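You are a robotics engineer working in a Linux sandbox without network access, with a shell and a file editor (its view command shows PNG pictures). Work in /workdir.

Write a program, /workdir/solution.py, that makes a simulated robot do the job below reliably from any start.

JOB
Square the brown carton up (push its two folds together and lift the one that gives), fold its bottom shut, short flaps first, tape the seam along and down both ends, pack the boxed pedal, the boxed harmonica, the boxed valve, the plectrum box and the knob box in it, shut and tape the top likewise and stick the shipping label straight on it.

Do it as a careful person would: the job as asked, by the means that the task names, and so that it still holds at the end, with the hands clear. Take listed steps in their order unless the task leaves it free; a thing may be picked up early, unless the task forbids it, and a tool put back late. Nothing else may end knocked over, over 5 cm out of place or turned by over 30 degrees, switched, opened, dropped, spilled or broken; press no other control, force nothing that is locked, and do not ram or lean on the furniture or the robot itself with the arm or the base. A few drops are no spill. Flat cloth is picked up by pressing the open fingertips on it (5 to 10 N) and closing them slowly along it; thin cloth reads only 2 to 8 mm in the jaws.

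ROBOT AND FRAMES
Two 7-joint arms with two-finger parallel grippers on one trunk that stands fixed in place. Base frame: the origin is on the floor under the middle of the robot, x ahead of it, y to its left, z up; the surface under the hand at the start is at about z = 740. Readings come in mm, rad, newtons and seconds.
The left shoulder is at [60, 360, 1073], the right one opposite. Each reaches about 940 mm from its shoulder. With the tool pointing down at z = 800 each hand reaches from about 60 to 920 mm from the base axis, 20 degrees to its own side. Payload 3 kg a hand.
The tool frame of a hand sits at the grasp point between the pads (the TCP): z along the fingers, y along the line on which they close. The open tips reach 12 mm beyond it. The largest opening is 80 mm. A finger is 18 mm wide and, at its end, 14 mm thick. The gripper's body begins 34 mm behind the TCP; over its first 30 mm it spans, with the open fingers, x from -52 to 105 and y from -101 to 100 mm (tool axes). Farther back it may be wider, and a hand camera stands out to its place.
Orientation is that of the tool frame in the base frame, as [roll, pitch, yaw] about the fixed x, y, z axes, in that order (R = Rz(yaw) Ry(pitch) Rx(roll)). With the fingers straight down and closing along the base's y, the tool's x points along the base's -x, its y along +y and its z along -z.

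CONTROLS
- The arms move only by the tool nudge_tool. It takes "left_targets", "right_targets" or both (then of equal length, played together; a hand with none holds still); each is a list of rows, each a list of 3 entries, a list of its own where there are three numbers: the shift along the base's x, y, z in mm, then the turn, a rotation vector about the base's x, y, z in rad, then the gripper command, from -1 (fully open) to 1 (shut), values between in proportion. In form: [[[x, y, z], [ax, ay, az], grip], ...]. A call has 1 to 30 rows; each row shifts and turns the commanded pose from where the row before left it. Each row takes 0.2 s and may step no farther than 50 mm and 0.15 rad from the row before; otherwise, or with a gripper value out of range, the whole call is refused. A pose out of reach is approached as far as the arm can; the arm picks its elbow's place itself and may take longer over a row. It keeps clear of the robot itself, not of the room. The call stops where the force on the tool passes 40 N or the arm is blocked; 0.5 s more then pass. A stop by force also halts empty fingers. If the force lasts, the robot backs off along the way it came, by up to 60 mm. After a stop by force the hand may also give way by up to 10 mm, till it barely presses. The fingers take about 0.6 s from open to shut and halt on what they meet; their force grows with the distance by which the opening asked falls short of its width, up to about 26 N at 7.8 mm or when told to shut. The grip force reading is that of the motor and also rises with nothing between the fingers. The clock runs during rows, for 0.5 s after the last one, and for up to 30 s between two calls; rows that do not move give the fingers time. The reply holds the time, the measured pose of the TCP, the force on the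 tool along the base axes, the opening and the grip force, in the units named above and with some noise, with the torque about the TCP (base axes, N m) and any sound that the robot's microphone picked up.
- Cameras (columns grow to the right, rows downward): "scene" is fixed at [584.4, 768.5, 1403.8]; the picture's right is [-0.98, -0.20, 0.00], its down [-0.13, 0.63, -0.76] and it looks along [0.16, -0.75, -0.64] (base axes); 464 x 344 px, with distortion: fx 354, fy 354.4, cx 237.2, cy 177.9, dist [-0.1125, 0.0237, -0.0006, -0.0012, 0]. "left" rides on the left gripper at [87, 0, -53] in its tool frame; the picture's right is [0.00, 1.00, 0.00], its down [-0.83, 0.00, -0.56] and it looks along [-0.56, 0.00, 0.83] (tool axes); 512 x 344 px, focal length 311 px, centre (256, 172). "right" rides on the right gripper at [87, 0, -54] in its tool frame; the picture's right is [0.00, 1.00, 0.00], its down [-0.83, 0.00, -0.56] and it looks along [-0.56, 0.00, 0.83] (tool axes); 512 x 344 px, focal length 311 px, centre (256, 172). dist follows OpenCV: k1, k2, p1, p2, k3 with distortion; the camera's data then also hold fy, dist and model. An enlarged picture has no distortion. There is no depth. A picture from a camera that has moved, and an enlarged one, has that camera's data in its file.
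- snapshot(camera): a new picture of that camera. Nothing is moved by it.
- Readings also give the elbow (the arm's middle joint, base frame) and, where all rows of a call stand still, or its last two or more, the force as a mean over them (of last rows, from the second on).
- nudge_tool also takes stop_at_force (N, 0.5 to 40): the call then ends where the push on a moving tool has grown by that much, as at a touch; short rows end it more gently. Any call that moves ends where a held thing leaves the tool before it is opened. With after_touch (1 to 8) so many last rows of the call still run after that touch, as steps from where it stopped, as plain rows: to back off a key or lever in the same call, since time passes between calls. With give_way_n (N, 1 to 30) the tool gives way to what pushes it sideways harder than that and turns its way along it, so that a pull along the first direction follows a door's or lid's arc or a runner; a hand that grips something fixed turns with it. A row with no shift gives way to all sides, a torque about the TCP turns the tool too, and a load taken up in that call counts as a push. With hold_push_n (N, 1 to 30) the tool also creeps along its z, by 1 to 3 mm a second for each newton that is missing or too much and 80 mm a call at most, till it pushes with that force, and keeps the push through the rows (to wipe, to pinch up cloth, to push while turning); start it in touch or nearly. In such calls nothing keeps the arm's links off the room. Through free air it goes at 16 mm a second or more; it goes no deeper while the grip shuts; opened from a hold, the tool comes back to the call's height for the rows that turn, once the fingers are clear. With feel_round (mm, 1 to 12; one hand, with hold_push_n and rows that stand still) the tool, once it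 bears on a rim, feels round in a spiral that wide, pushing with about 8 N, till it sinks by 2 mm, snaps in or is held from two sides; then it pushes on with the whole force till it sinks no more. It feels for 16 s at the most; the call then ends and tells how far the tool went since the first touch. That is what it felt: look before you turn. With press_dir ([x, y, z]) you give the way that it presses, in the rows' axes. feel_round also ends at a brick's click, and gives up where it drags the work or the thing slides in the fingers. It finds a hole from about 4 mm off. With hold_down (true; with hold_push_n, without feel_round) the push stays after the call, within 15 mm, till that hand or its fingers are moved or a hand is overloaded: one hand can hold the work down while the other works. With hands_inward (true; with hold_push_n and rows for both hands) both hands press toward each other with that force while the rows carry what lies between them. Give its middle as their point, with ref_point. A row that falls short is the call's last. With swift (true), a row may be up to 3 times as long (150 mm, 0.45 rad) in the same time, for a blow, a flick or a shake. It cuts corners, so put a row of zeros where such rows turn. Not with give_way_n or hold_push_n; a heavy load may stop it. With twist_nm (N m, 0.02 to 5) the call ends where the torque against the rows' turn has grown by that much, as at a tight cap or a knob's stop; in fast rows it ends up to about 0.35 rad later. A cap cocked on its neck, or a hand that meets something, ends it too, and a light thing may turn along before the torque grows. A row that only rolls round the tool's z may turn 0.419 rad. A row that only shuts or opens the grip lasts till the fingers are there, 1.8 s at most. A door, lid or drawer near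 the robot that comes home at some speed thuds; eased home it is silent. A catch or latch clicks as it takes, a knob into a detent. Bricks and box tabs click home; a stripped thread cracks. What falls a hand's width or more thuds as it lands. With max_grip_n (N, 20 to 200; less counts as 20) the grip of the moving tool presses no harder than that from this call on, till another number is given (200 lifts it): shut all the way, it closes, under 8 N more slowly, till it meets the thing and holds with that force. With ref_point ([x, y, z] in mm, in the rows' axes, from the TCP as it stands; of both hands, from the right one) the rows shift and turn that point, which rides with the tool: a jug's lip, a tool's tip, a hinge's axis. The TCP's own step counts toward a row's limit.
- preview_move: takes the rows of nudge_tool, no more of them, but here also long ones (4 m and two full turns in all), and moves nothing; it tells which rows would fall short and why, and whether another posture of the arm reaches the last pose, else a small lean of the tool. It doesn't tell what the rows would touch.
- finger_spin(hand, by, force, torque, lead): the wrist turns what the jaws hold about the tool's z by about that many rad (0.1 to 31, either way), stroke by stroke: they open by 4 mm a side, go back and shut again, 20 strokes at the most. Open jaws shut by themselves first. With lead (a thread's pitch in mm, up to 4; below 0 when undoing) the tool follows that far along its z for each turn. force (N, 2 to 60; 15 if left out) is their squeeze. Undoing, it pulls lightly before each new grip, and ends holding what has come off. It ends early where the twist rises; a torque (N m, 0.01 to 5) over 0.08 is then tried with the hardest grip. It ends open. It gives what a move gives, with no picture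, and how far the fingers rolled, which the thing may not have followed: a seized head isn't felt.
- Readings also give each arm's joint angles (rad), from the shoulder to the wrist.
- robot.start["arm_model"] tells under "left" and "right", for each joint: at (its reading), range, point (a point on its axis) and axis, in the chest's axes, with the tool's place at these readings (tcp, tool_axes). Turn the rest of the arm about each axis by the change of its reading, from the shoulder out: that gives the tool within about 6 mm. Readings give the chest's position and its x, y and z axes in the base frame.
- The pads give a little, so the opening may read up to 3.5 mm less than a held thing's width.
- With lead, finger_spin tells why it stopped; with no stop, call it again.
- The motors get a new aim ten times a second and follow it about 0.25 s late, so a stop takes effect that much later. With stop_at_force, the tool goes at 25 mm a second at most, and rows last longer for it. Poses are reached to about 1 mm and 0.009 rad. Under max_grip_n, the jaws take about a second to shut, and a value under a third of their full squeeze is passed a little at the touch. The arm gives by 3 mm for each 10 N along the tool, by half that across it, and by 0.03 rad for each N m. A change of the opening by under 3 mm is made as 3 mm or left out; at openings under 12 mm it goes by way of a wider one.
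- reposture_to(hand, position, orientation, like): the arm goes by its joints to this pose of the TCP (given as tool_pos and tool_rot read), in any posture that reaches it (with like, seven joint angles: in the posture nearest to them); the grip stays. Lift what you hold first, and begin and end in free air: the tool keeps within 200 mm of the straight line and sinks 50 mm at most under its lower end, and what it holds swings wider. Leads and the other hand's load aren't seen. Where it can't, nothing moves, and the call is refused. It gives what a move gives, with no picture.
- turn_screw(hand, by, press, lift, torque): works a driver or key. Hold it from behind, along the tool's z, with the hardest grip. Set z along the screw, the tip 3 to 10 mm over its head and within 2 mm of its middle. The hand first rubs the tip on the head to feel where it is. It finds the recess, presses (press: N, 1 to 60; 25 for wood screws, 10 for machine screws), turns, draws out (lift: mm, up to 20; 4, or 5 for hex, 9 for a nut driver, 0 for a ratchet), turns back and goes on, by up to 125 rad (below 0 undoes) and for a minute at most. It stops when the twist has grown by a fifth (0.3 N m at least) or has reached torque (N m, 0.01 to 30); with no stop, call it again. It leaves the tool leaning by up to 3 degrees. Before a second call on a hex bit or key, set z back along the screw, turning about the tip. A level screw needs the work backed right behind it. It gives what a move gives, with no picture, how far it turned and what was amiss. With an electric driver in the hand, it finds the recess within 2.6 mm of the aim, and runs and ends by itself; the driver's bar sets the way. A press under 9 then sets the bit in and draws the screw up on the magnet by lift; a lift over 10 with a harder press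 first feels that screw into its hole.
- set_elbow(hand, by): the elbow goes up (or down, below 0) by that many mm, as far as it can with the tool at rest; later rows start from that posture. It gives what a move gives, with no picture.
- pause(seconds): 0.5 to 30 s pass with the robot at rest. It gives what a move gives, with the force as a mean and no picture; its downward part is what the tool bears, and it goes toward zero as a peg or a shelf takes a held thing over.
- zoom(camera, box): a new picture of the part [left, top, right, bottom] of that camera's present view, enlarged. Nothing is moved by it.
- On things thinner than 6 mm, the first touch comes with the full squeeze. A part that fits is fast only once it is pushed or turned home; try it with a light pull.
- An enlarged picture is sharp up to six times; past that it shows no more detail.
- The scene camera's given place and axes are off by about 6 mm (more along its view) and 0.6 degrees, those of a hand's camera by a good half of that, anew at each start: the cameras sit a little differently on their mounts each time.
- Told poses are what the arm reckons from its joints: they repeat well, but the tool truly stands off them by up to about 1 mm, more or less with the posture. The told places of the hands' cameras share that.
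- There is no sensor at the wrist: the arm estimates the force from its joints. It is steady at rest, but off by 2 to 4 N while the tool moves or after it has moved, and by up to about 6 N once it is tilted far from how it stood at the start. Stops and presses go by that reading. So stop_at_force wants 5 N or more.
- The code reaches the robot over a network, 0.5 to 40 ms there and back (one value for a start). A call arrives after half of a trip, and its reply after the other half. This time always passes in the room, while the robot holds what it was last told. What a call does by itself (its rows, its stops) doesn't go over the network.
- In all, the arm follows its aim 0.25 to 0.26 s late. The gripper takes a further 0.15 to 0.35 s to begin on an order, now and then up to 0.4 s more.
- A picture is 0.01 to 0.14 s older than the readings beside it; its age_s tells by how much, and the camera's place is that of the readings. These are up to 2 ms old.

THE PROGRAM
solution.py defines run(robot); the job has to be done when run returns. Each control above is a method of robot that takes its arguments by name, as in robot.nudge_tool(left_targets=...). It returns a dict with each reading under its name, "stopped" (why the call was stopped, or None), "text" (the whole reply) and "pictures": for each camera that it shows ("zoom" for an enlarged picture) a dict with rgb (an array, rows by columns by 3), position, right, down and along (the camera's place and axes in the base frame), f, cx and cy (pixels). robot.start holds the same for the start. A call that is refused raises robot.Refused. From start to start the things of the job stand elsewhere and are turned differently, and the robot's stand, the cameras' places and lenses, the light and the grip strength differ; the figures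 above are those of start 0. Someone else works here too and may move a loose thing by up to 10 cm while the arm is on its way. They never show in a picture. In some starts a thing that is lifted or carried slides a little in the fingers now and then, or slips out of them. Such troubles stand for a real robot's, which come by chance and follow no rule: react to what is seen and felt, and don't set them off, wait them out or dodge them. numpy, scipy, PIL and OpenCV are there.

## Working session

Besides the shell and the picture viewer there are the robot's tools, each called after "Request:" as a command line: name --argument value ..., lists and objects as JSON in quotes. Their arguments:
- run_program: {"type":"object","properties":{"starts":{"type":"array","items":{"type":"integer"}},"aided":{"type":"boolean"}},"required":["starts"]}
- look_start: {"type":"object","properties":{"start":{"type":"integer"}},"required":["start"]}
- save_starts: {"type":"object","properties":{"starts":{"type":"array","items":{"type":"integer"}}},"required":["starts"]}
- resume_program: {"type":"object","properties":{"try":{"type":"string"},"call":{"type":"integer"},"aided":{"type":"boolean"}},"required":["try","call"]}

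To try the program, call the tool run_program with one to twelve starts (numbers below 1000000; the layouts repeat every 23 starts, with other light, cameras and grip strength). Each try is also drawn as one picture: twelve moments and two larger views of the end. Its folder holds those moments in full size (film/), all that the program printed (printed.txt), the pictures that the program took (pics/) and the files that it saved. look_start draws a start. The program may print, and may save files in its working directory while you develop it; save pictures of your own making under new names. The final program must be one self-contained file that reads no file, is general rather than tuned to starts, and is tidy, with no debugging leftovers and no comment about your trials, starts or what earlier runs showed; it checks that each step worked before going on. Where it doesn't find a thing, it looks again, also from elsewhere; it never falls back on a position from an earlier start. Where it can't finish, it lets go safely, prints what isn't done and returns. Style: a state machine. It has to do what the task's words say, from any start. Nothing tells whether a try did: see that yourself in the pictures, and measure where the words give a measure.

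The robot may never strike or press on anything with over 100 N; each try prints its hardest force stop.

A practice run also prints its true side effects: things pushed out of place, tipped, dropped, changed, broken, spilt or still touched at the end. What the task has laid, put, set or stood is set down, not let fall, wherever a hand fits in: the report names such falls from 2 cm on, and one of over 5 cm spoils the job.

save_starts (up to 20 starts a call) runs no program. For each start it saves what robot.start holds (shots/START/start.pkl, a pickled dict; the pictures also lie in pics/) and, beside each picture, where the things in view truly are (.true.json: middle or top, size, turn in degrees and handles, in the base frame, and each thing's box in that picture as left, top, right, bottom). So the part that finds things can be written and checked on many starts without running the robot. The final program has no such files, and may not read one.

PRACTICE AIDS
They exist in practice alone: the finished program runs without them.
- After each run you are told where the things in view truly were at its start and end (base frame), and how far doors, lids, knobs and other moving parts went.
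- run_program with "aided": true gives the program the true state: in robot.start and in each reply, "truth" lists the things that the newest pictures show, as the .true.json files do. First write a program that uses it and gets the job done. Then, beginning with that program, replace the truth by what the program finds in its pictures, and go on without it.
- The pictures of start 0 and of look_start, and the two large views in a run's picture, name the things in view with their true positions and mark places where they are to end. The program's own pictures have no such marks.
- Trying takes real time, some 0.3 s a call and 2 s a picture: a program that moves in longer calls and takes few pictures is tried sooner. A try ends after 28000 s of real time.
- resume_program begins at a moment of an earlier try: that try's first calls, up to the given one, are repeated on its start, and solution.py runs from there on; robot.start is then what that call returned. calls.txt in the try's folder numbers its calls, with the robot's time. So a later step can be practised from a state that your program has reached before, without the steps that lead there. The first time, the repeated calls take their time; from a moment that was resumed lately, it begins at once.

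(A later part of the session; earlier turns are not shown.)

```bash
cd /workdir && sed -n 730,1002p src/p5_job.py; cat src/p3_arms.py
```

```text
        """Press on top of a gun that stands on edge and draw it over, onto its plate if there is room."""
        gun = self.fallen
        nose = replace(gun, centre=gun.placed(vec(88, -38, 0)), size=(76, 70, 54))
        for margin, way in itertools.product((5, -10), np.outer((-1, 1), unit(gun.axes[:, 2] * vec(1, 1, 0)))):
            lying = gun.placed(GUN_SHAPE) * vec(1, 1, 0) + 100 * way + 770 * Z
            if self.gap(lying) < margin - 5 or not self.edge + 30 < lying[:, 0].mean() < 875 - 4 * margin:
                continue
            for lean, bearing, camera in itertools.product((0, 14, 28, 42), range(0, 360, 45), range(0, 360, 30)):
                axes = pointing(rot(Z, bearing) @ -way, lean, rot(Z, camera) @ way)
                aim = Aim(gun.centre + 55 * Z - 12 * axes[:, 2], axes, 0)
                if self.can_take(aim) and self.can_take(aim.moved(72 * way - 20 * Z)) and nose.gap(aim.outside()) > 8:
                    self.come_to(aim.moved(25 * Z), 0)
                    self.arms.drag("right", aim, aim.moved(72 * way), 10, 3)
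                    return self.tidy_gun
        raise Setback("there is no room to lay the gun over")

    def drag_gun(self):
        """Press two fingertips on the gun's roll, and slide it so that its tail comes to lie in the open."""
        def cost(move):
            middle, tail = gun.centre + move * vec(1, 1, 0), gun.centre + placed(gun.axes @ GUN_TAIL, move)
            return (abs(tail[1] - home[1]) + max(0, tail[0] - 800) + 3 * max(0, self.edge + 90 - middle[0])
                    + 0.4 * math.dist(middle[:2], home[:2]) + 0.3 * abs(move[2]))

        gun, home = self.fallen, self.gun_place
        away = gun.centre - shoulder("right")
        ways = [rot(Z, turn) @ unit(away * vec(1, 1, 0)) for turn in sorted(range(-90, 91, 15), key=abs)]
        tries = (pointing(way, lean, side * way) for lean in (0, 10, 20, 33, 45) for way in ways
                 for side in ((-1, 1) if lean < 25 else (1,)))
        aim = next(filter(self.can_take, (Aim(gun.centre + 27 * Z - 12 * axes[:, 2], axes, 76) for axes in tries)), None)
        if not aim:
            raise Setback("the gun lies out of reach")
        load = np.vstack([aim.outside(), gun.placed(GUN_SHAPE)])
        moves = vec(*itertools.product(range(-140, 141, 20), range(-140, 141, 20), range(-30, 31, 10)))
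        for move in sorted(moves, key=cost):
            end = Aim(aim.at + move * vec(1, 1, 0), rot(Z, move[2]) @ aim.axes, 76)
            if self.can_take(end) and self.can_slide(load, gun.centre, move):
                break
        self.come_to(aim.moved(25 * Z), 0)
        self.arms.drag("right", aim, end, 16, 8)
        return self.rescue_gun

    def lay_gun(self):
        """Lift the gun by its tail till it hangs from the fingers, and lay it down at its place from its nose on."""
        arms, grip, gun = self.arms, self.tail_grip(), self.fallen
        self.come_to(grip, 45)
        if arms.move("right", grip, step=5, stop_at_force=8) or not 19 < arms.grip("right", 0) < 27:
            arms.grip("right", 46)
            raise Setback("the gun's tail is not between the fingers")
        way, ahead = unit(gun.axes[:, 0] * vec(1, 1, 0)), rot(Z, self.gun_place[2]) @ X
        camera = np.sign(grip.axes[:, 0] @ way) * np.sign(gun.axes[2, 2]) * ahead      # the hub is to face ahead
        tail = placed(GUN_TAIL + vec(10, 0, 767), self.gun_place)

        def laying(angle):
            return Aim(tail + 291 * ahead - 29 * Z + 294 * (cosd(angle) * Z - sind(angle) * ahead),
                       pointing(ahead, np.interp(angle, (30, 70), (48, 12)), camera))

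        arms.move("right", *(leaned("right", replace(grip, opening=0).moved(along * way + up * Z))
                             for along, up in ((0, 30), (10, 120), (55, 230), (120, 340))), step=12, turn=3)
        aloft = vec(tail[0] + 120, tail[1] - 40, 1150)
        arms.move("right", Aim(aloft, pointing(way, 0, grip.axes[:, 0])), Aim(aloft, pointing(ahead, -8, camera)),
                  Aim(aloft, laying(12).axes), laying(12).moved(70 * Z), step=15, turn=5)
        arms.move("right", *map(laying, range(12, 83, 7)), step=8, turn=3)
        arms.touch_down("right", laying(84).moved(-6 * Z), 8)
        arms.grip("right", 46)
        arms.lift_off("right", 120)
        self.gun = self.gun_place
        return self.tidy_gun

    # ------------------------------------------------------------------------ packing

    def holds(self, block):
        """Whether a block lies within the carton's walls."""
        offset = block.centre - self.carton.point(0, 0, 0)
        return abs(offset @ self.carton.near) < 105 and abs(offset @ self.carton.left) < 70 and offset[2] < 0

    def inside(self, near, left, z):
        """The left hand at this point in the carton; it leans so as to keep its body in the middle."""
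        carton, roll = self.carton, np.interp(near, (-18, -6, 8, 16), (-12, 0, 0, 7))
        return Aim(carton.point(near, left, z - carton.rim), rot(carton.left, roll) @ pointing(carton.left, 18, carton.left))

    def heights(self, near, left, half_near, half_left):
        """A grid over a rectangle in the carton, and how high the packed goods reach at its points."""
        grid = vec(*itertools.product(np.linspace(-half_near, half_near, 13), np.linspace(-half_left, half_left, 13)))
        spots = self.carton.point(near, left, 0) + grid @ vec(self.carton.near, self.carton.left)
        levels = [np.where(block.hides(spots * vec(1, 1, 0), spots + 100 * Z), block.top(), 0)
                  for block in self.packed.values()]
        return grid.astype(np.float32), np.max(levels + [np.full(len(grid), FLOOR_LEVEL)], axis=0)

    def pick(self):
        """Find the next item, wherever it may have fallen, and take it."""
        arms = self.arms
        item = next((item for item in GOODS if item not in self.packed), None)
        if not item:
            return self.spread_long
        carton = self.see_carton()
        block = self.eyes.goods(item, self.places + [vec(*self.board[:2], 770), carton.point(0, 0, -50)])
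        self.places = [block.centre]
        if self.holds(block):
            return self.stow if self.take_again(item, block) else self.count_in(item, block)
        block = block.resting_on([BOARD_LEVEL if self.off_board(block.centre) < 0 else TABLE])
        grip, width = goods_grip(block, 2 if item is VALVE else -3, vec(self.edge + 222, self.left_end + 10, BENCH_LEVEL),
                                 carton.blocks()[2].corners().max(0))
        arms.move("left", replace(grip, opening=80).backed(120), replace(grip, opening=80).backed(45), step=30)
        if not self.eyes.lies_at(item, block):
            raise Setback(f"the {item.name} has been moved")
        arms.move("left", grip.backed(32), wait=4)
        unloaded = arms.torque("left")
        arms.move("left", grip, step=5, stop_at_force=8)
        if math.dist(arms.pose("left").at, grip.at) > 5:
            self.make_room(block, grip, arms.torque("left") - unloaded)
            return self.pick
        self.shut_on(item, block, grip, width)
        return self.stow

    def shut_on(self, item, block, grip, width):
        if not -5 < self.arms.grip("left", 0) - width < 10:
            self.arms.grip("left", grip.opening)
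            raise Setback(f"the {item.name} is not between the fingers")
        self.held = item, block, grip, width

    def make_room(self, block, grip, torque):
        """Draw a block away from what one finger has come down on; the torque tells which finger."""
        across = unit(grip.axes[:, 1] * vec(1, 1, 0))
        lid = Aim(vec(*block.centre[:2], block.top()) - 12 * grip.axes[:, 2], grip.axes, 0)
        self.arms.move("left", grip.backed(45), replace(lid, opening=grip.opening).moved(35 * Z), lid.moved(25 * Z),
                       step=10, wait=4)
        self.arms.drag("left", lid, lid.moved(-14 * np.sign(torque @ np.cross(across, Z)) * across), 10, 3)

    def take_again(self, item, block):
        """Take hold of an item that has fallen into the carton, if the hand gets at it, so as to lay it properly."""
        arms, carton = self.arms, self.carton
        block = self.on_stack(block)
        near, left = (block.centre - carton.point(0, 0, 0)) @ vec(carton.near, carton.left).T
        squareness, width = max(zip(np.abs(carton.near @ block.axes), block.size))
        z = max(block.top() - 3, self.heights(near, left, width / 2 + 22, 12)[1].max() + 14, 777)
        if (item in self.taken_again or abs(near) > 24 or not -20 < left < 40 or width > 55 or z > block.top() + 6
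                or min(squareness, block.axes[2, 2]) < cosd(20)):
            return False
        self.taken_again.add(item)
        grip = replace(self.inside(near, left, z), opening=width + 16)
        arms.move("left", replace(leaned("left", self.inside(0, left, 955)), opening=grip.opening),
                  self.inside(near, left, max(z + 30, 850)), step=25, wait=2)
        arms.touch_down("left", grip)
        self.shut_on(item, block, arms.aim["left"], width)
        return True

    def on_stack(self, block):
        return block.resting_on([FLOOR_LEVEL, *(under.top() for under in self.packed.values())])

    def count_in(self, item, block):
        self.packed[item] = self.on_stack(block)
        self.places = []
        self.done(f"pack the {item.name}")
        return self.pick

    def planned_place(self, item):
        """Where (near, left) an item belongs in the stack."""
        middle = (self.packed[PEDAL].centre - self.carton.point(0, 0, 0)) @ self.carton.near if self.packed else -3
        return np.clip(middle, -9, 6) + PACKING[item][0], PACKING[item][1]

    def resting_place(self, item, size):
        """Where (near, left) a block can lie safely on those before it, the height of its bed, and that under the fingers."""
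        def cost(place):
            grid, levels = self.heights(*place, size[0] / 2 + 4, size[1] / 2)
            margin = cv2.pointPolygonTest(cv2.convexHull(grid[levels > levels.max() - 6]), (0, 0), True)
            top = levels.max() + size[2]
            swept = abs(place[0]) + size[0] / 2 - np.interp(top, (783, 809, 833), (55, 38, 31))
            return math.dist(place, wanted) + 3 * max(0, 7 - margin) + 4 * max(0, top - PACKING[item][2]) + 5 * max(0, swept)

        wanted = self.planned_place(item)
        place = min(itertools.product(range(-24, 25), range(-17, 39, 5) if size[1] < 50 else (6, 10, 14)), key=cost)
        return (place, self.heights(*place, size[0] / 2, size[1] / 2)[1].max(),
                self.heights(*place, size[0] / 2 + 20, 12)[1].max())

    def stow(self):
        """Lift the held item straight up, carry it over the carton, and lower it onto its place."""
        arms, carton = self.arms, self.carton
        item, block, grip, width = self.held
        size = width, block.size[0] + block.size[1] - width, block.size[2]
        (near, left), bed, beside = self.resting_place(item, size)
        hang, over = grip.at[2] - block.corners()[:, 2].min(), leaned("left", self.inside(0, left, 955))
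        self.places = [carton.point(0, 0, -50), block.centre]
        arms.shift("left", 30 * Z, step=10)
        if not self.holds(block):
            arms.move("left", aloft(grip), over, step=25)
        arms.move("left", self.inside(near, left, 875), step=25)
        arms.move("left", self.inside(near, left, max(bed + hang, beside + 16, 777) + 14), step=10)
        arms.touch_down("left", self.inside(near, left, 775))
        if item is VALVE and beside > bed + 10:     # slide it onto the pedal, with the harmonica before it
            near = np.clip(self.planned_place(item)[0], near - 12, near)
            arms.move("left", self.inside(near, left, arms.aim["left"].at[2] + 3), step=2)
            arms.touch_down("left", self.inside(near, left, 775))
        if arms.pose("left").opening < 15:
            raise Dropped(f"the {item.name} has left the fingers")
        if arms.pose("left").at[2] - hang < bed - 7:
            bed = FLOOR_LEVEL
        arms.grip("left", arms.pose("left").opening + 10)
        self.held = None
        arms.move("left", self.inside(near, left, 875), step=10)
        arms.move("left", over)
        block = Block(carton.point(near, left, bed + size[2] / 2 - carton.rim), rot(Z, carton.yaw), size)
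        with contextlib.suppress(Setback):      # others may hide it
            block = self.eyes.goods(item, [block.centre])
        return self.count_in(item, block) if self.holds(block) else self.pick

    def put_back(self):
        arms, (_, block, grip, _) = self.arms, self.held
        holding = replace(grip, opening=0)
        arms.move("left", Aim(vec(*arms.aim["left"].at[:2], 960)), aloft(grip), holding.moved(25 * Z), step=25)
        arms.move("left", holding.moved(-5 * Z), step=3, stop_at_force=6)
        arms.grip("left", grip.opening)
        self.held, self.places = None, [block.centre]
        arms.move("left", grip.backed(30), replace(aloft(grip), opening=None), step=25)
        return self.spread_long

    # ------------------------------------------------------------------------ label

    def take_label(self):
        arms = self.arms
        self.see_carton()
        arms.park("left")
        self.label = self.eyes.label(self.label, 300)
        forward = rot(Z, self.label[2]) @ X
        grip = label_grip(vec(*self.label[:2], LABEL_LEVEL + 14) - 33 * forward, forward, 45)
        arms.move("right", replace(grip, opening=66).moved(90 * Z - 50 * forward), grip.moved(-50 * forward))
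        arms.move("right", grip, step=10)
        arms.grip("right", 0)
        arms.move("right", *(grip.moved(up * Z - back * forward) for up, back in ((20, 5), (60, 10), (130, 20))), step=6)
        if self.eyes.label_lies_at(self.label):
            raise Setback("the label has stayed on its feeder")
        return self.stick_label

    def stick_label(self):
        """Lay the label down from its far end on, press it, and draw the fingers off its near end."""
        arms, carton = self.arms, self.carton

        def laying(near, up, pitch):
            return label_grip(carton.point(near + 4.5, LABEL_ASIDE, up + 1.75), -carton.near, pitch)

        arms.grip("right", 0)
        arms.reposture("right", laying(45, 1010 - carton.rim, 50).moved(-150 * carton.left),
                       vec(0, 0.3, 0.5, 2, -1.4, 0.7, 0.2))
        arms.move("right", laying(45, 135, 45), step=25)
        arms.move("right", laying(5, 92, 35), step=10, wait=3)
        arms.move("right", laying(5, 68, 35), laying(14, 56, 40), laying(24, 38, 47), laying(26.5, 24, 56), step=4)
        arms.move("right", laying(27, 16, 59), laying(25, 8, 59), step=2, stop_at_force=12)
        arms.pause(1)
        arms.move("right", replace(laying(27, 19, 59), opening=14), wait=4)
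        arms.move("right", laying(55, 38, 55), step=4)
        arms.move("right", laying(100, 90, 55), step=8)
        arms.park()
        return self.press_label

    def press_label(self):
        arms, carton = self.arms, self.carton
        self.label = self.eyes.stuck_label(carton)
        turn = rot(Z, self.label[2])
        spots = [Aim(placed(vec(along, across, carton.rim + 14), self.label), turn @ pointing(-Y, 8, Y), 0)
                 for along in (44, 0, -44) for across in (20, -20)]
        arms.move("left", spots[0].moved(80 * Z))
        for spot in spots:
            arms.move("left", spot.moved(10 * Z), step=15)
            arms.move("left", spot.moved(-3 * Z), step=3, wait=1, stop_at_force=15)
            arms.move("left", spot.moved(10 * Z), step=7)
        self.label = self.eyes.stuck_label(carton)
        if abs(wrapped(self.label[2] - carton.yaw, 180)) < 6:
            self.done("stick the label on")
            return self.next_step()
        return None


def run(robot):
    Job(robot).run()
# ---------------------------------------------------------------------------- arms

# Points on the outside of a gripper's body, its camera and its wrist, in the tool's frame.
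HAND = vec(*itertools.product((-20, 20), np.linspace(-101, 101, 17), (-34, -56, -78, -100)),
           *itertools.product((45, 72, 105), (-20, 20), (-52, -86)),
           *itertools.product((-52,), (-17, 17), (-48, -86, -110, -135, -160)))
WRIST = vec(*((45 * cosd(angle), 45 * sind(angle), z) for angle in range(0, 360, 45) for z in range(-290, -120, 40)))


@dataclass(frozen=True)
class Aim:
    """A place, an orientation and an opening for a hand; None leaves it as it is."""
    at: np.ndarray = None
    axes: np.ndarray = None
    opening: float = None

    def moved(self, shift):
        return replace(self, at=self.at + shift)

    def backed(self, distance):
        return self.moved(-distance * self.axes[:, 2])

    def outside(self):
        """Points on the outside of the hand, with its fingers and its wrist."""
        half = self.opening / 2
        fingers = vec(*itertools.product((-9, 9), (-half - 14, -half, half, half + 14), (12, -11)))
        return self.at + np.vstack([HAND, WRIST, fingers]) @ self.axes.T


def shoulder(hand):
    return vec(60, 360 * SIDE[hand], 1073)


def in_reach(hand, aim, limit=692):
    flange = shoulder(hand) - aim.backed(207).at
    along = flange @ aim.axes[:, 2]
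    return math.hypot(along, math.sqrt(flange @ flange - along ** 2) - 88) < limit


def leaned(hand, aim):
    """The aim, with the wrist leaned toward the shoulder as far as is needed to reach it."""
    axis = np.cross(aim.at - shoulder(hand), Z)
    for angle in range(40):
        trial = replace(aim, axes=rot(axis, angle) @ aim.axes)
        if in_reach(hand, trial):
            break
    return trial


def swing_and_twist(hand, axes):
    """How an orientation is swung away from pointing down (a rotation vector) and twisted, in rad."""
    axis = np.cross(-Z, axes[:, 2])
    swing = unit(axis + 1e-12) * math.atan2(np.linalg.norm(axis), -axes[2, 2])
    rest = Rotation.from_rotvec(-swing).as_matrix() @ axes @ DOWN
    middle = -1.45 * SIDE[hand]
    return np.r_[swing, middle + wrapped(math.atan2(rest[1, 0], rest[0, 0]) - middle, 2 * math.pi)]


def turning(hand, start, end, count):
    """The turns that lead from one orientation to another in count steps, round the way that the wrist can go."""
    direct = Rotation.from_matrix(end @ start.T)
    if direct.magnitude() < (0.5 if max(start[2, 2], end[2, 2]) < -0.4 else 2.3):
        return Rotation.from_rotvec(np.outer(np.linspace(0, 1, count + 1), direct.as_rotvec()))
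    path = np.linspace(swing_and_twist(hand, start), swing_and_twist(hand, end), count + 1)
    turns = Rotation.from_rotvec(path[:, :3]) * Rotation.from_rotvec(np.outer(path[:, 3], Z))
    return turns * turns[0].inv()


def both(aim_for):
    """A stage for both hands from a function of the hand and its side."""
    return {hand: aim_for(hand, side) for hand, side in SIDE.items()}


class Arms:
    """Moves the hands through aims and keeps track of what they were last told."""

    def __init__(self, robot):
        self.robot = robot
        self.reply = robot.start
        self.aim = {hand: self.pose(hand) for hand in SIDE}
        self.heard = ""

    def pose(self, hand):
        axes = Rotation.from_euler("xyz", self.reply[hand + "_tool_rot"]).as_matrix()
        return Aim(vec(*self.reply[hand + "_tool_pos"]), axes, self.reply[hand + "_opening"])

    def force(self, hand):
        return vec(*self.reply[hand + "_force"])

    def torque(self, hand):
        return vec(*self.reply[hand + "_wrist_torque"])

    def resync(self, hand):
        self.aim[hand] = replace(self.pose(hand), opening=self.aim[hand].opening)

    def settle(self, hand):
        """Let a hand come to rest in free air, and take out what its aim has drifted from where it is."""
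        self.move(hand, Aim(), wait=2)
        if math.dist(self.pose(hand).at, self.aim[hand].at) > 1.5:
            self.resync(hand)

    def rows(self, stages, step, turn):
        """The rows of nudge_tool that lead through the stages, by hand."""
        rows = {hand: [] for stage in stages for hand in stage}
        for stage in stages:
            legs, count = {}, 1
            for hand in rows:
                start = self.aim[hand]
                asked = {name: value for name, value in vars(stage.get(hand, start)).items() if value is not None}
                self.aim[hand] = end = replace(start, **asked)
                legs[hand] = start, end
                path = turning(hand, start.axes, end.axes, 12)
                swing = 12.2 * math.degrees((path[1:] * path[:-1].inv()).magnitude().max())
                count = max(count, math.ceil(math.dist(start.at, end.at) / step), math.ceil(swing / turn))
            for hand, (start, end) in legs.items():
                path = turning(hand, start.axes, end.axes, count)
                grip = float(np.clip(1 - end.opening / 40, -1, 1))
                rows[hand] += [[((end.at - start.at) / count).tolist(), spin.tolist(), grip]
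                               for spin in (path[1:] * path[:-1].inv()).as_rotvec()]
        return rows

    def go(self, *stages, step=45, turn=8, wait=0, strict=True, **options):
        """Go through the stages ({hand: Aim}), step mm and turn degrees a row, then stand for wait rows.

        Returns whether a touch that was asked for ended the move.
        """
        due = {hand: aim.at for hand, aim in self.aim.items()}
        rows = self.rows(list(stages) + [{}] * wait, step, turn)
        for first in range(0, max(map(len, rows.values())), 30):
            batch = {hand: own[first:first + 30] for hand, own in rows.items()}
            self.reply = self.robot.nudge_tool(**{hand + "_targets": batch[hand] for hand in rows}, **options)
            self.heard += "".join(line for line in self.reply["text"].splitlines() if "heard" in line)
            stopped = self.reply["stopped"] or ""
            due = {hand: due[hand] + np.sum([row[0] for row in batch[hand]], axis=0) for hand in rows}
            short = [] if stopped or "hold_push_n" in options else self.short_of(due)
            if stopped or short:
                break
        touched = "as was asked" in stopped
        for hand in rows:
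            if stopped or short or "hold_push_n" in options:
                self.resync(hand)
        if strict and "left the tool" in stopped:
            raise Dropped(stopped)
        if strict and not touched and (stopped or short):
            raise Setback(stopped or f"the {short[0]} hand did not get to its aim")
        return touched

    def short_of(self, due):
        """The hands that are not at these places, even when given time to get there."""
        def short():
            return [hand for hand, at in due.items()
                    if math.dist(self.pose(hand).at, at) > 8 + 0.8 * np.linalg.norm(self.force(hand))]

        if short():
            self.pause(1)
        return short()

    def move(self, hand, *aims, **options):
        return self.go(*({hand: aim} for aim in aims), **options)

    def shift(self, hand, by, **options):
        return self.move(hand, self.aim[hand].moved(by), **options)

    def touch_down(self, hand, aim, force=6):
        """Go slowly toward an aim, and ease off if something is met on the way; returns whether it was."""
        touched = self.move(hand, aim, step=3, stop_at_force=force)
        if touched:
            self.shift(hand, 1.5 * Z)
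        return touched

    def grip(self, hand, opening):
        """Open or shut the fingers; returns the opening that they came to."""
        self.move(hand, Aim(opening=opening), wait=5)
        return self.pose(hand).opening

    def pause(self, seconds):
        self.reply = self.robot.pause(seconds=seconds)

    def raise_elbow(self, hand, height):
        self.reply = self.robot.set_elbow(hand=hand, by=float(height))

    def hold_down(self, hand, force, **options):
        self.move(hand, Aim(), wait=5, hold_push_n=force, hold_down=True, **options)

    def lift_off(self, hand, height=45):
        self.shift(hand, height * Z, step=10, strict=False)
        self.resync(hand)

    def drag(self, hand, start, end, force, step):
        """Press the fingertips on the thing under start, and take it along by friction as far as to end."""
        if not self.move(hand, start.moved(-15 * Z), step=3, stop_at_force=6):
            raise Setback(f"nothing is under the {hand} fingers")
        self.hold_down(hand, force, press_dir=[0, 0, -1])
        self.move(hand, replace(end, at=self.aim[hand].at + end.at - start.at), step=step, turn=2, strict=False,
                  hold_push_n=force, press_dir=[0, 0, -1])
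        self.lift_off(hand, 25)
        self.move(hand, self.aim[hand].backed(100))

    def park(self, *hands):
        """Raise the hands, bring them to their own sides, and give the arms their usual posture."""
        def raised(hand, aim):
            return leaned(hand, aim.moved(max(0, 1000 - aim.at[2]) * Z))

        rest = both(lambda hand, side: Aim(vec(500, 420 * side, 1080), DOWN, 80))
        away = [hand for hand in hands or SIDE if math.dist(self.aim[hand].at, rest[hand].at) > 10]
        if away:
            self.go({hand: raised(hand, self.aim[hand]) for hand in away}, {hand: rest[hand] for hand in away},
                    strict=False)
        usual = vec(0, -0.33, 0, 2.4, 0, 1.07, 0)
        for hand in away:
            if np.abs(self.reply[hand + "_joint angles"] - usual).max() > 0.45:
                self.reposture(hand, rest[hand], usual)
            elif math.dist(self.pose(hand).at, rest[hand].at) > 2:
                self.settle(hand)

    def reposture(self, hand, aim, joints):
        """Go to an aim through free air, in the posture nearest to these joint angles."""
        self.reply = self.robot.reposture_to(hand=hand, position=aim.at.tolist(), like=joints.tolist(),
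                                             orientation=Rotation.from_matrix(aim.axes).as_euler("xyz").tolist())
        self.resync(hand)
```

```bash
cd /workdir && ls runs | tail -20 && ls runs/078_*110* && cat runs/078_*110*/printed.txt && sed -n 1,70p runs/078_*110*/calls.txt | cut -c1-220
```

```text
075_start63
075_start69
076_start24
076_start36
076_start51
077_start24
077_start33
077_start51
078_start100
078_start101
078_start102
078_start103
078_start104
078_start105
078_start106
078_start107
078_start108
078_start109
078_start110
078_start111
calls.txt
film
film.png
pics
printed.txt
solution.py
stand: the carton is not to be seen as it should stand
stand: the carton is not to be seen as it should stand
stand: the carton is not to be seen as it should stand
stand: the carton is not to be seen as it should stand
Not done: stand the carton on end, fold the bottom, tape the bottom, turn the carton upright, pack the boxed pedal, pack the boxed harmonica, pack the boxed valve, pack the plectrum box, pack the knob box, fold the top, tape the top, stick the label on
1 2.9 s nudge_tool
2 8.2 s nudge_tool
3 9.3 s nudge_tool
4 9.3 s snapshot
5 12.4 s nudge_tool
6 13.5 s nudge_tool
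7 13.5 s snapshot
8 16.4 s nudge_tool
9 17.6 s nudge_tool
10 17.6 s snapshot
11 20.9 s nudge_tool
12 22.0 s nudge_tool
13 22.0 s snapshot
14 25.6 s nudge_tool
15 26.7 s nudge_tool
16 26.7 s snapshot
17 30.6 s nudge_tool
18 36.6 s nudge_tool
19 37.8 s nudge_tool
20 37.8 s snapshot
21 40.7 s nudge_tool
22 41.8 s nudge_tool
23 41.8 s snapshot
24 45.1 s nudge_tool
25 46.2 s nudge_tool
26 46.2 s snapshot
27 49.7 s nudge_tool
28 50.8 s nudge_tool
29 50.8 s snapshot
30 52.8 s nudge_tool
31 53.9 s nudge_tool
32 53.9 s snapshot
33 58.6 s nudge_tool
34 63.9 s nudge_tool
35 65.0 s nudge_tool
36 65.0 s snapshot
37 71.2 s nudge_tool
38 72.9 s nudge_tool
39 74.5 s nudge_tool
40 77.4 s nudge_tool
41 79.1 s nudge_tool
42 82.6 s nudge_tool
43 86.7 s nudge_tool
44 87.8 s nudge_tool
45 87.8 s snapshot
46 93.7 s nudge_tool
47 95.2 s nudge_tool
48 97.5 s nudge_tool
49 100.2 s nudge_tool
50 104.7 s nudge_tool
51 113.2 s pause
52 116.1 s nudge_tool
53 117.6 s nudge_tool
54 120.9 s nudge_tool
55 124.0 s nudge_tool
56 125.8 s nudge_tool
57 125.8 s snapshot
58 127.9 s nudge_tool
59 129.1 s nudge_tool
60 129.1 s snapshot
61 131.9 s nudge_tool
62 133.0 s nudge_tool
63 133.0 s snapshot
64 135.8 s nudge_tool
65 136.9 s nudge_tool
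66 136.9 s snapshot
67 145.0 s nudge_tool
68 149.2 s nudge_tool
69 149.9 s nudge_tool
70 150.9 s nudge_tool
```

```bash
cd /workdir && cat dev/b.py && cat dev/x4.py && ls dev && sed -n 1,595p src/p4_things.py | grep -n "def \|^class \|^[A-Z_]* = " | head -120
```

```text
"""b.py final | [cheat] [stop=a,b] [resume=runs/x:call] [goto=state] [limit=n]"""
import sys, glob, py_compile
A=dict((a.split('=')+[1])[:2] for a in sys.argv[1:]); parts=[open(f).read().rstrip('\n')+'\n' for f in sorted(glob.glob('/workdir/src/p*.py'))]
s='\n\n'.join(parts); off=s[:s.index(parts[-1])].count('\n')
if 'final' not in A:
    res,base=None,0
    if 'resume' in A:
        r,base=A['resume'].split(':'); base=int(base); res=[l for l in open(f'/workdir/{r}/states.txt') if l.startswith('(%d,'%base)][-1].strip(); import re; res=re.sub(r", 'recover': <[^}]*>",'',res).replace('float32','np.float32').replace('np.np.','np.')
    s+='\nONCE=%r'%('once' in A)
    s+='\nCHEAT=%r; STOP=%r; RESUME=%r; BASE=%d; GOTO=%r; LIMIT=%d; OFFSET=%d\n'%('cheat' in A,A.get('stop','').split(','),res,base,A.get('goto'),int(A.get('limit',1200)),off)+open('/workdir/dev/tail2.py').read()
if 'exp' in A: s+=open(A['exp']).read()
open('/workdir/solution.py','w').write(s); py_compile.compile('/workdir/solution.py',doraise=True)

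class Low(Carton):
    @property
    def rim(self): return 751.5
def run(robot):
    global VLOG, SLOG, LOG
    LOG = open('log.txt', 'w'); VLOG, SLOG = open('vision.txt', 'w'), open('states.txt', 'w')
    job = Job(Spy(robot)); arms, eyes = job.arms, job.eyes
    job.survey()
    job.carton = carton = Low(job.edge + 120, job.flat[1] - 70, -7, 'upright', SHUT)
    job.see_carton = lambda: carton
    job.take_label()
    p = placed(vec(0, 170, 775), job.flat)
    arms.move('left', Aim(p + 150 * Z, pointing(-Y, 25, Y), 0), Aim(p)); arms.shift('left', -25 * Z, step=3, stop_at_force=6); arms.hold_down('left', 25, press_dir=[0, 0, -1])
    def laying(near, up, pitch):
        return label_grip(carton.point(near + 4.5, LABEL_ASIDE, up + 1.75), -carton.near, pitch)
    for variant in ('soft', 'press'):
        arms.grip('right', 0)
        arms.reposture("right", laying(45, 1010 - carton.rim, 50).moved(-150 * carton.left), vec(0, 0.3, 0.5, 2, -1.4, 0.7, 0.2))
        arms.move("right", laying(45, 135, 45), step=25)
        arms.move("right", laying(5, 92, 35), step=10, wait=3)
        arms.move("right", laying(5, 68, 35), laying(14, 56, 40), laying(24, 38, 47), laying(26.5, 24, 56), step=4)
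        if variant == 'press' or len(job.to_do) and MODE(robot): 
            arms.move("right", laying(27, 16, 59), laying(25, 8, 59), step=2, stop_at_force=12); arms.pause(1)
            arms.move("right", replace(laying(27, 19, 59), opening=14), wait=4)
        else:
            arms.pause(1); arms.move("right", Aim(opening=14), wait=4)
        arms.move("right", laying(55, 38, 55), step=4)
        arms.move("right", laying(100, 90, 55), step=8)
        arms.move("right", laying(100, 200, 55), step=20)
        arms.robot.truth = {}; eyes.snap('right'); arms.robot.truth = {}; arms.robot.snapshot(camera='scene')
        t = arms.robot.truth.get('shipping label'); print(variant, t and t['centre'], t and t['yaw'], file=LOG, flush=True)
        if t and t['centre'][2] < 770: break
def MODE(robot): return False
ana.py
b.py
c1.py
c2.py
c3.py
c4.py
c5.py
dry.py
dry2.py
e1.py
e10.py
e11.py
e12.py
e13.py
e14.py
e15.py
e16.py
e17.py
e18.py
e19.py
e2.py
e20.py
e21.py
e22.py
e23.py
e24.py
e25.py
e26.py
e27.py
e28.py
e29.py
e3.py
e30.py
e31.py
e4.py
e5.py
e6.py
e7.py
e8.py
e8b.py
e9.py
fake.py
g1.py
gaps.py
kin.py
layouts.pkl
lib0.py
lib1.py
lib2.py
lib3.py
m.sh
mk.sh
mont.py
pics.py
pk.py
replay.py
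showc.py
showg.py
st.py
strip.py
sub.py
t10.py
t11.py
t9.py
tail.py
tail2.py
vis.py
x1.py
x2.py
x3.py
x4.py
3:def rectangle(half_x, half_y, z, length):
8:def circle(z, radius, count):
13:def flat_outline(length):
15:    def point(x, y):
26:def gun_outline(up):
31:    def handle(sides, front):
46:GUN_RESTS = {"plate": (np.eye(3), 767), "hub": (rot(X, 180), 766),
48:GUN_OUTLINE = gun_outline(Z) + 767 * Z
49:GUN_SHAPE = np.vstack([gun_outline(Z), gun_outline(-Z)])[:, 0] * vec(1, 1, 0)
50:GUN_TAIL = vec(-189, -26.7, 2)
51:GUN_GRIP = vec(-69, -26.7, 770)        # with a finger against the roll, which keeps the gun from twisting
52:GUN_SLANT = 17.4                        # of the fingers on the handle, so that its tail rests on the hand
53:ROLLER = vec(-167.9, -33.3, 53.3)       # middle of the gun's roller, in the frame of the tool that holds it
54:BOARD_LEVEL = 746.0
55:FLOOR_LEVEL = 743.5                     # in the middle of the upright carton
56:BENCH_LEVEL = 880.0                     # of the benches at both ends of the table
57:LABEL_LEVEL = 815.0
58:LABEL_ASIDE = 36.0                      # of the stuck label's middle from the seam
59:SHUT = (90, 90, 90, 90)                 # angles of the flaps under the tape
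60:AJAR = (90, 90, 45, 45)                 # and as they spring back without it
61:CORNERS = np.array(list(itertools.product((-0.5, 0.5), repeat=3)))
64:COLOURS = {"card": (0.03, 0.05), "pale": (-0.2, -0.28), "red": (0.72, -0.19), "teal": (-0.72, -0.3),
69:class Goods:
75:GOODS = PEDAL, HARMONICA, VALVE, PLECTRUMS, KNOBS = (
82:PACKING = {PEDAL: (0, 10, 790), HARMONICA: (-14, 10, 812), VALVE: (13, 10, 816),
87:class Block:
92:    def placed(self, points):
95:    def corners(self):
98:    def pieces(self):
101:    def gap(self, points):
105:    def top(self):
108:    def resting_on(self, levels):
115:    def hides(self, points, eye):
123:def block_outline(size):
128:def in_sight(pieces, blocks, eye):
133:class Carton:
147:    def near(self):
151:    def left(self):
155:    def shut(self):
159:    def rim(self):
162:    def point(self, near, left, up):
166:    def on_flap(self, outward, angle, radius, proud):
172:    def blocks(self):
195:    def bounds(self):
203:def camera_aim(hand, target, distance, tilt, bearing, turn):
220:def hull_of(pixels):
224:def overlap(hull, pixels):
231:class Eyes:
234:    def __init__(self, arms):
239:    def snap(self, hand):
243:    def look(self, hand, target, distance, tilt, bearing, turn):
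250:    def fit(self, views, pieces, pose):
254:    def patches(self, hand, view, colour):
266:    def flat(self, guess):
276:    def calibrate(self, hand, flat):
287:            def strokes(mount):
297:        def misses(values):
311:    def board(self, flat):
329:    def gun(self, guess):
344:    def fallen_gun(self, place):
358:    def gun_lies_at(self, pose):
364:    def label(self, guess, distance):
373:    def label_lies_at(self, pose):
379:    def stuck_label(self, carton):
389:    def carton(self, guess):
391:        def seen_before(carton):
412:    def goods(self, item, places):
425:    def lies_at(self, item, block):
432:    def likely(self, view, item, place):
445:    def tape_cover(self, carton):
447:        def share(view, spots):
461:def fit_label(view, level, guess, reach, turn):
463:    def strokes(values):
471:def guess_gun(view, hulls):
486:def fit_gun(views, guess):
488:    def gun_at(values):
498:def fit_carton(views, guess, reach, turn):
500:    def visible(view, carton, parts=slice(None)):
505:    def evidence(carton, parts=slice(None)):
514:    def with_flap(carton, index, angle):
517:    def slid(carton, view, reach, turn):
524:    def sheared(carton, skew, face):
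529:    def bent(carton):
539:    def surprise(carton):
548:    def carton_at(values):
552:    def strokes(values):
561:def fit_goods(views, hulls, item, place):
569:    def block_at(values, size):
572:    def misses(values, size):
578:    def refined(size):
583:        def strokes(values):
```

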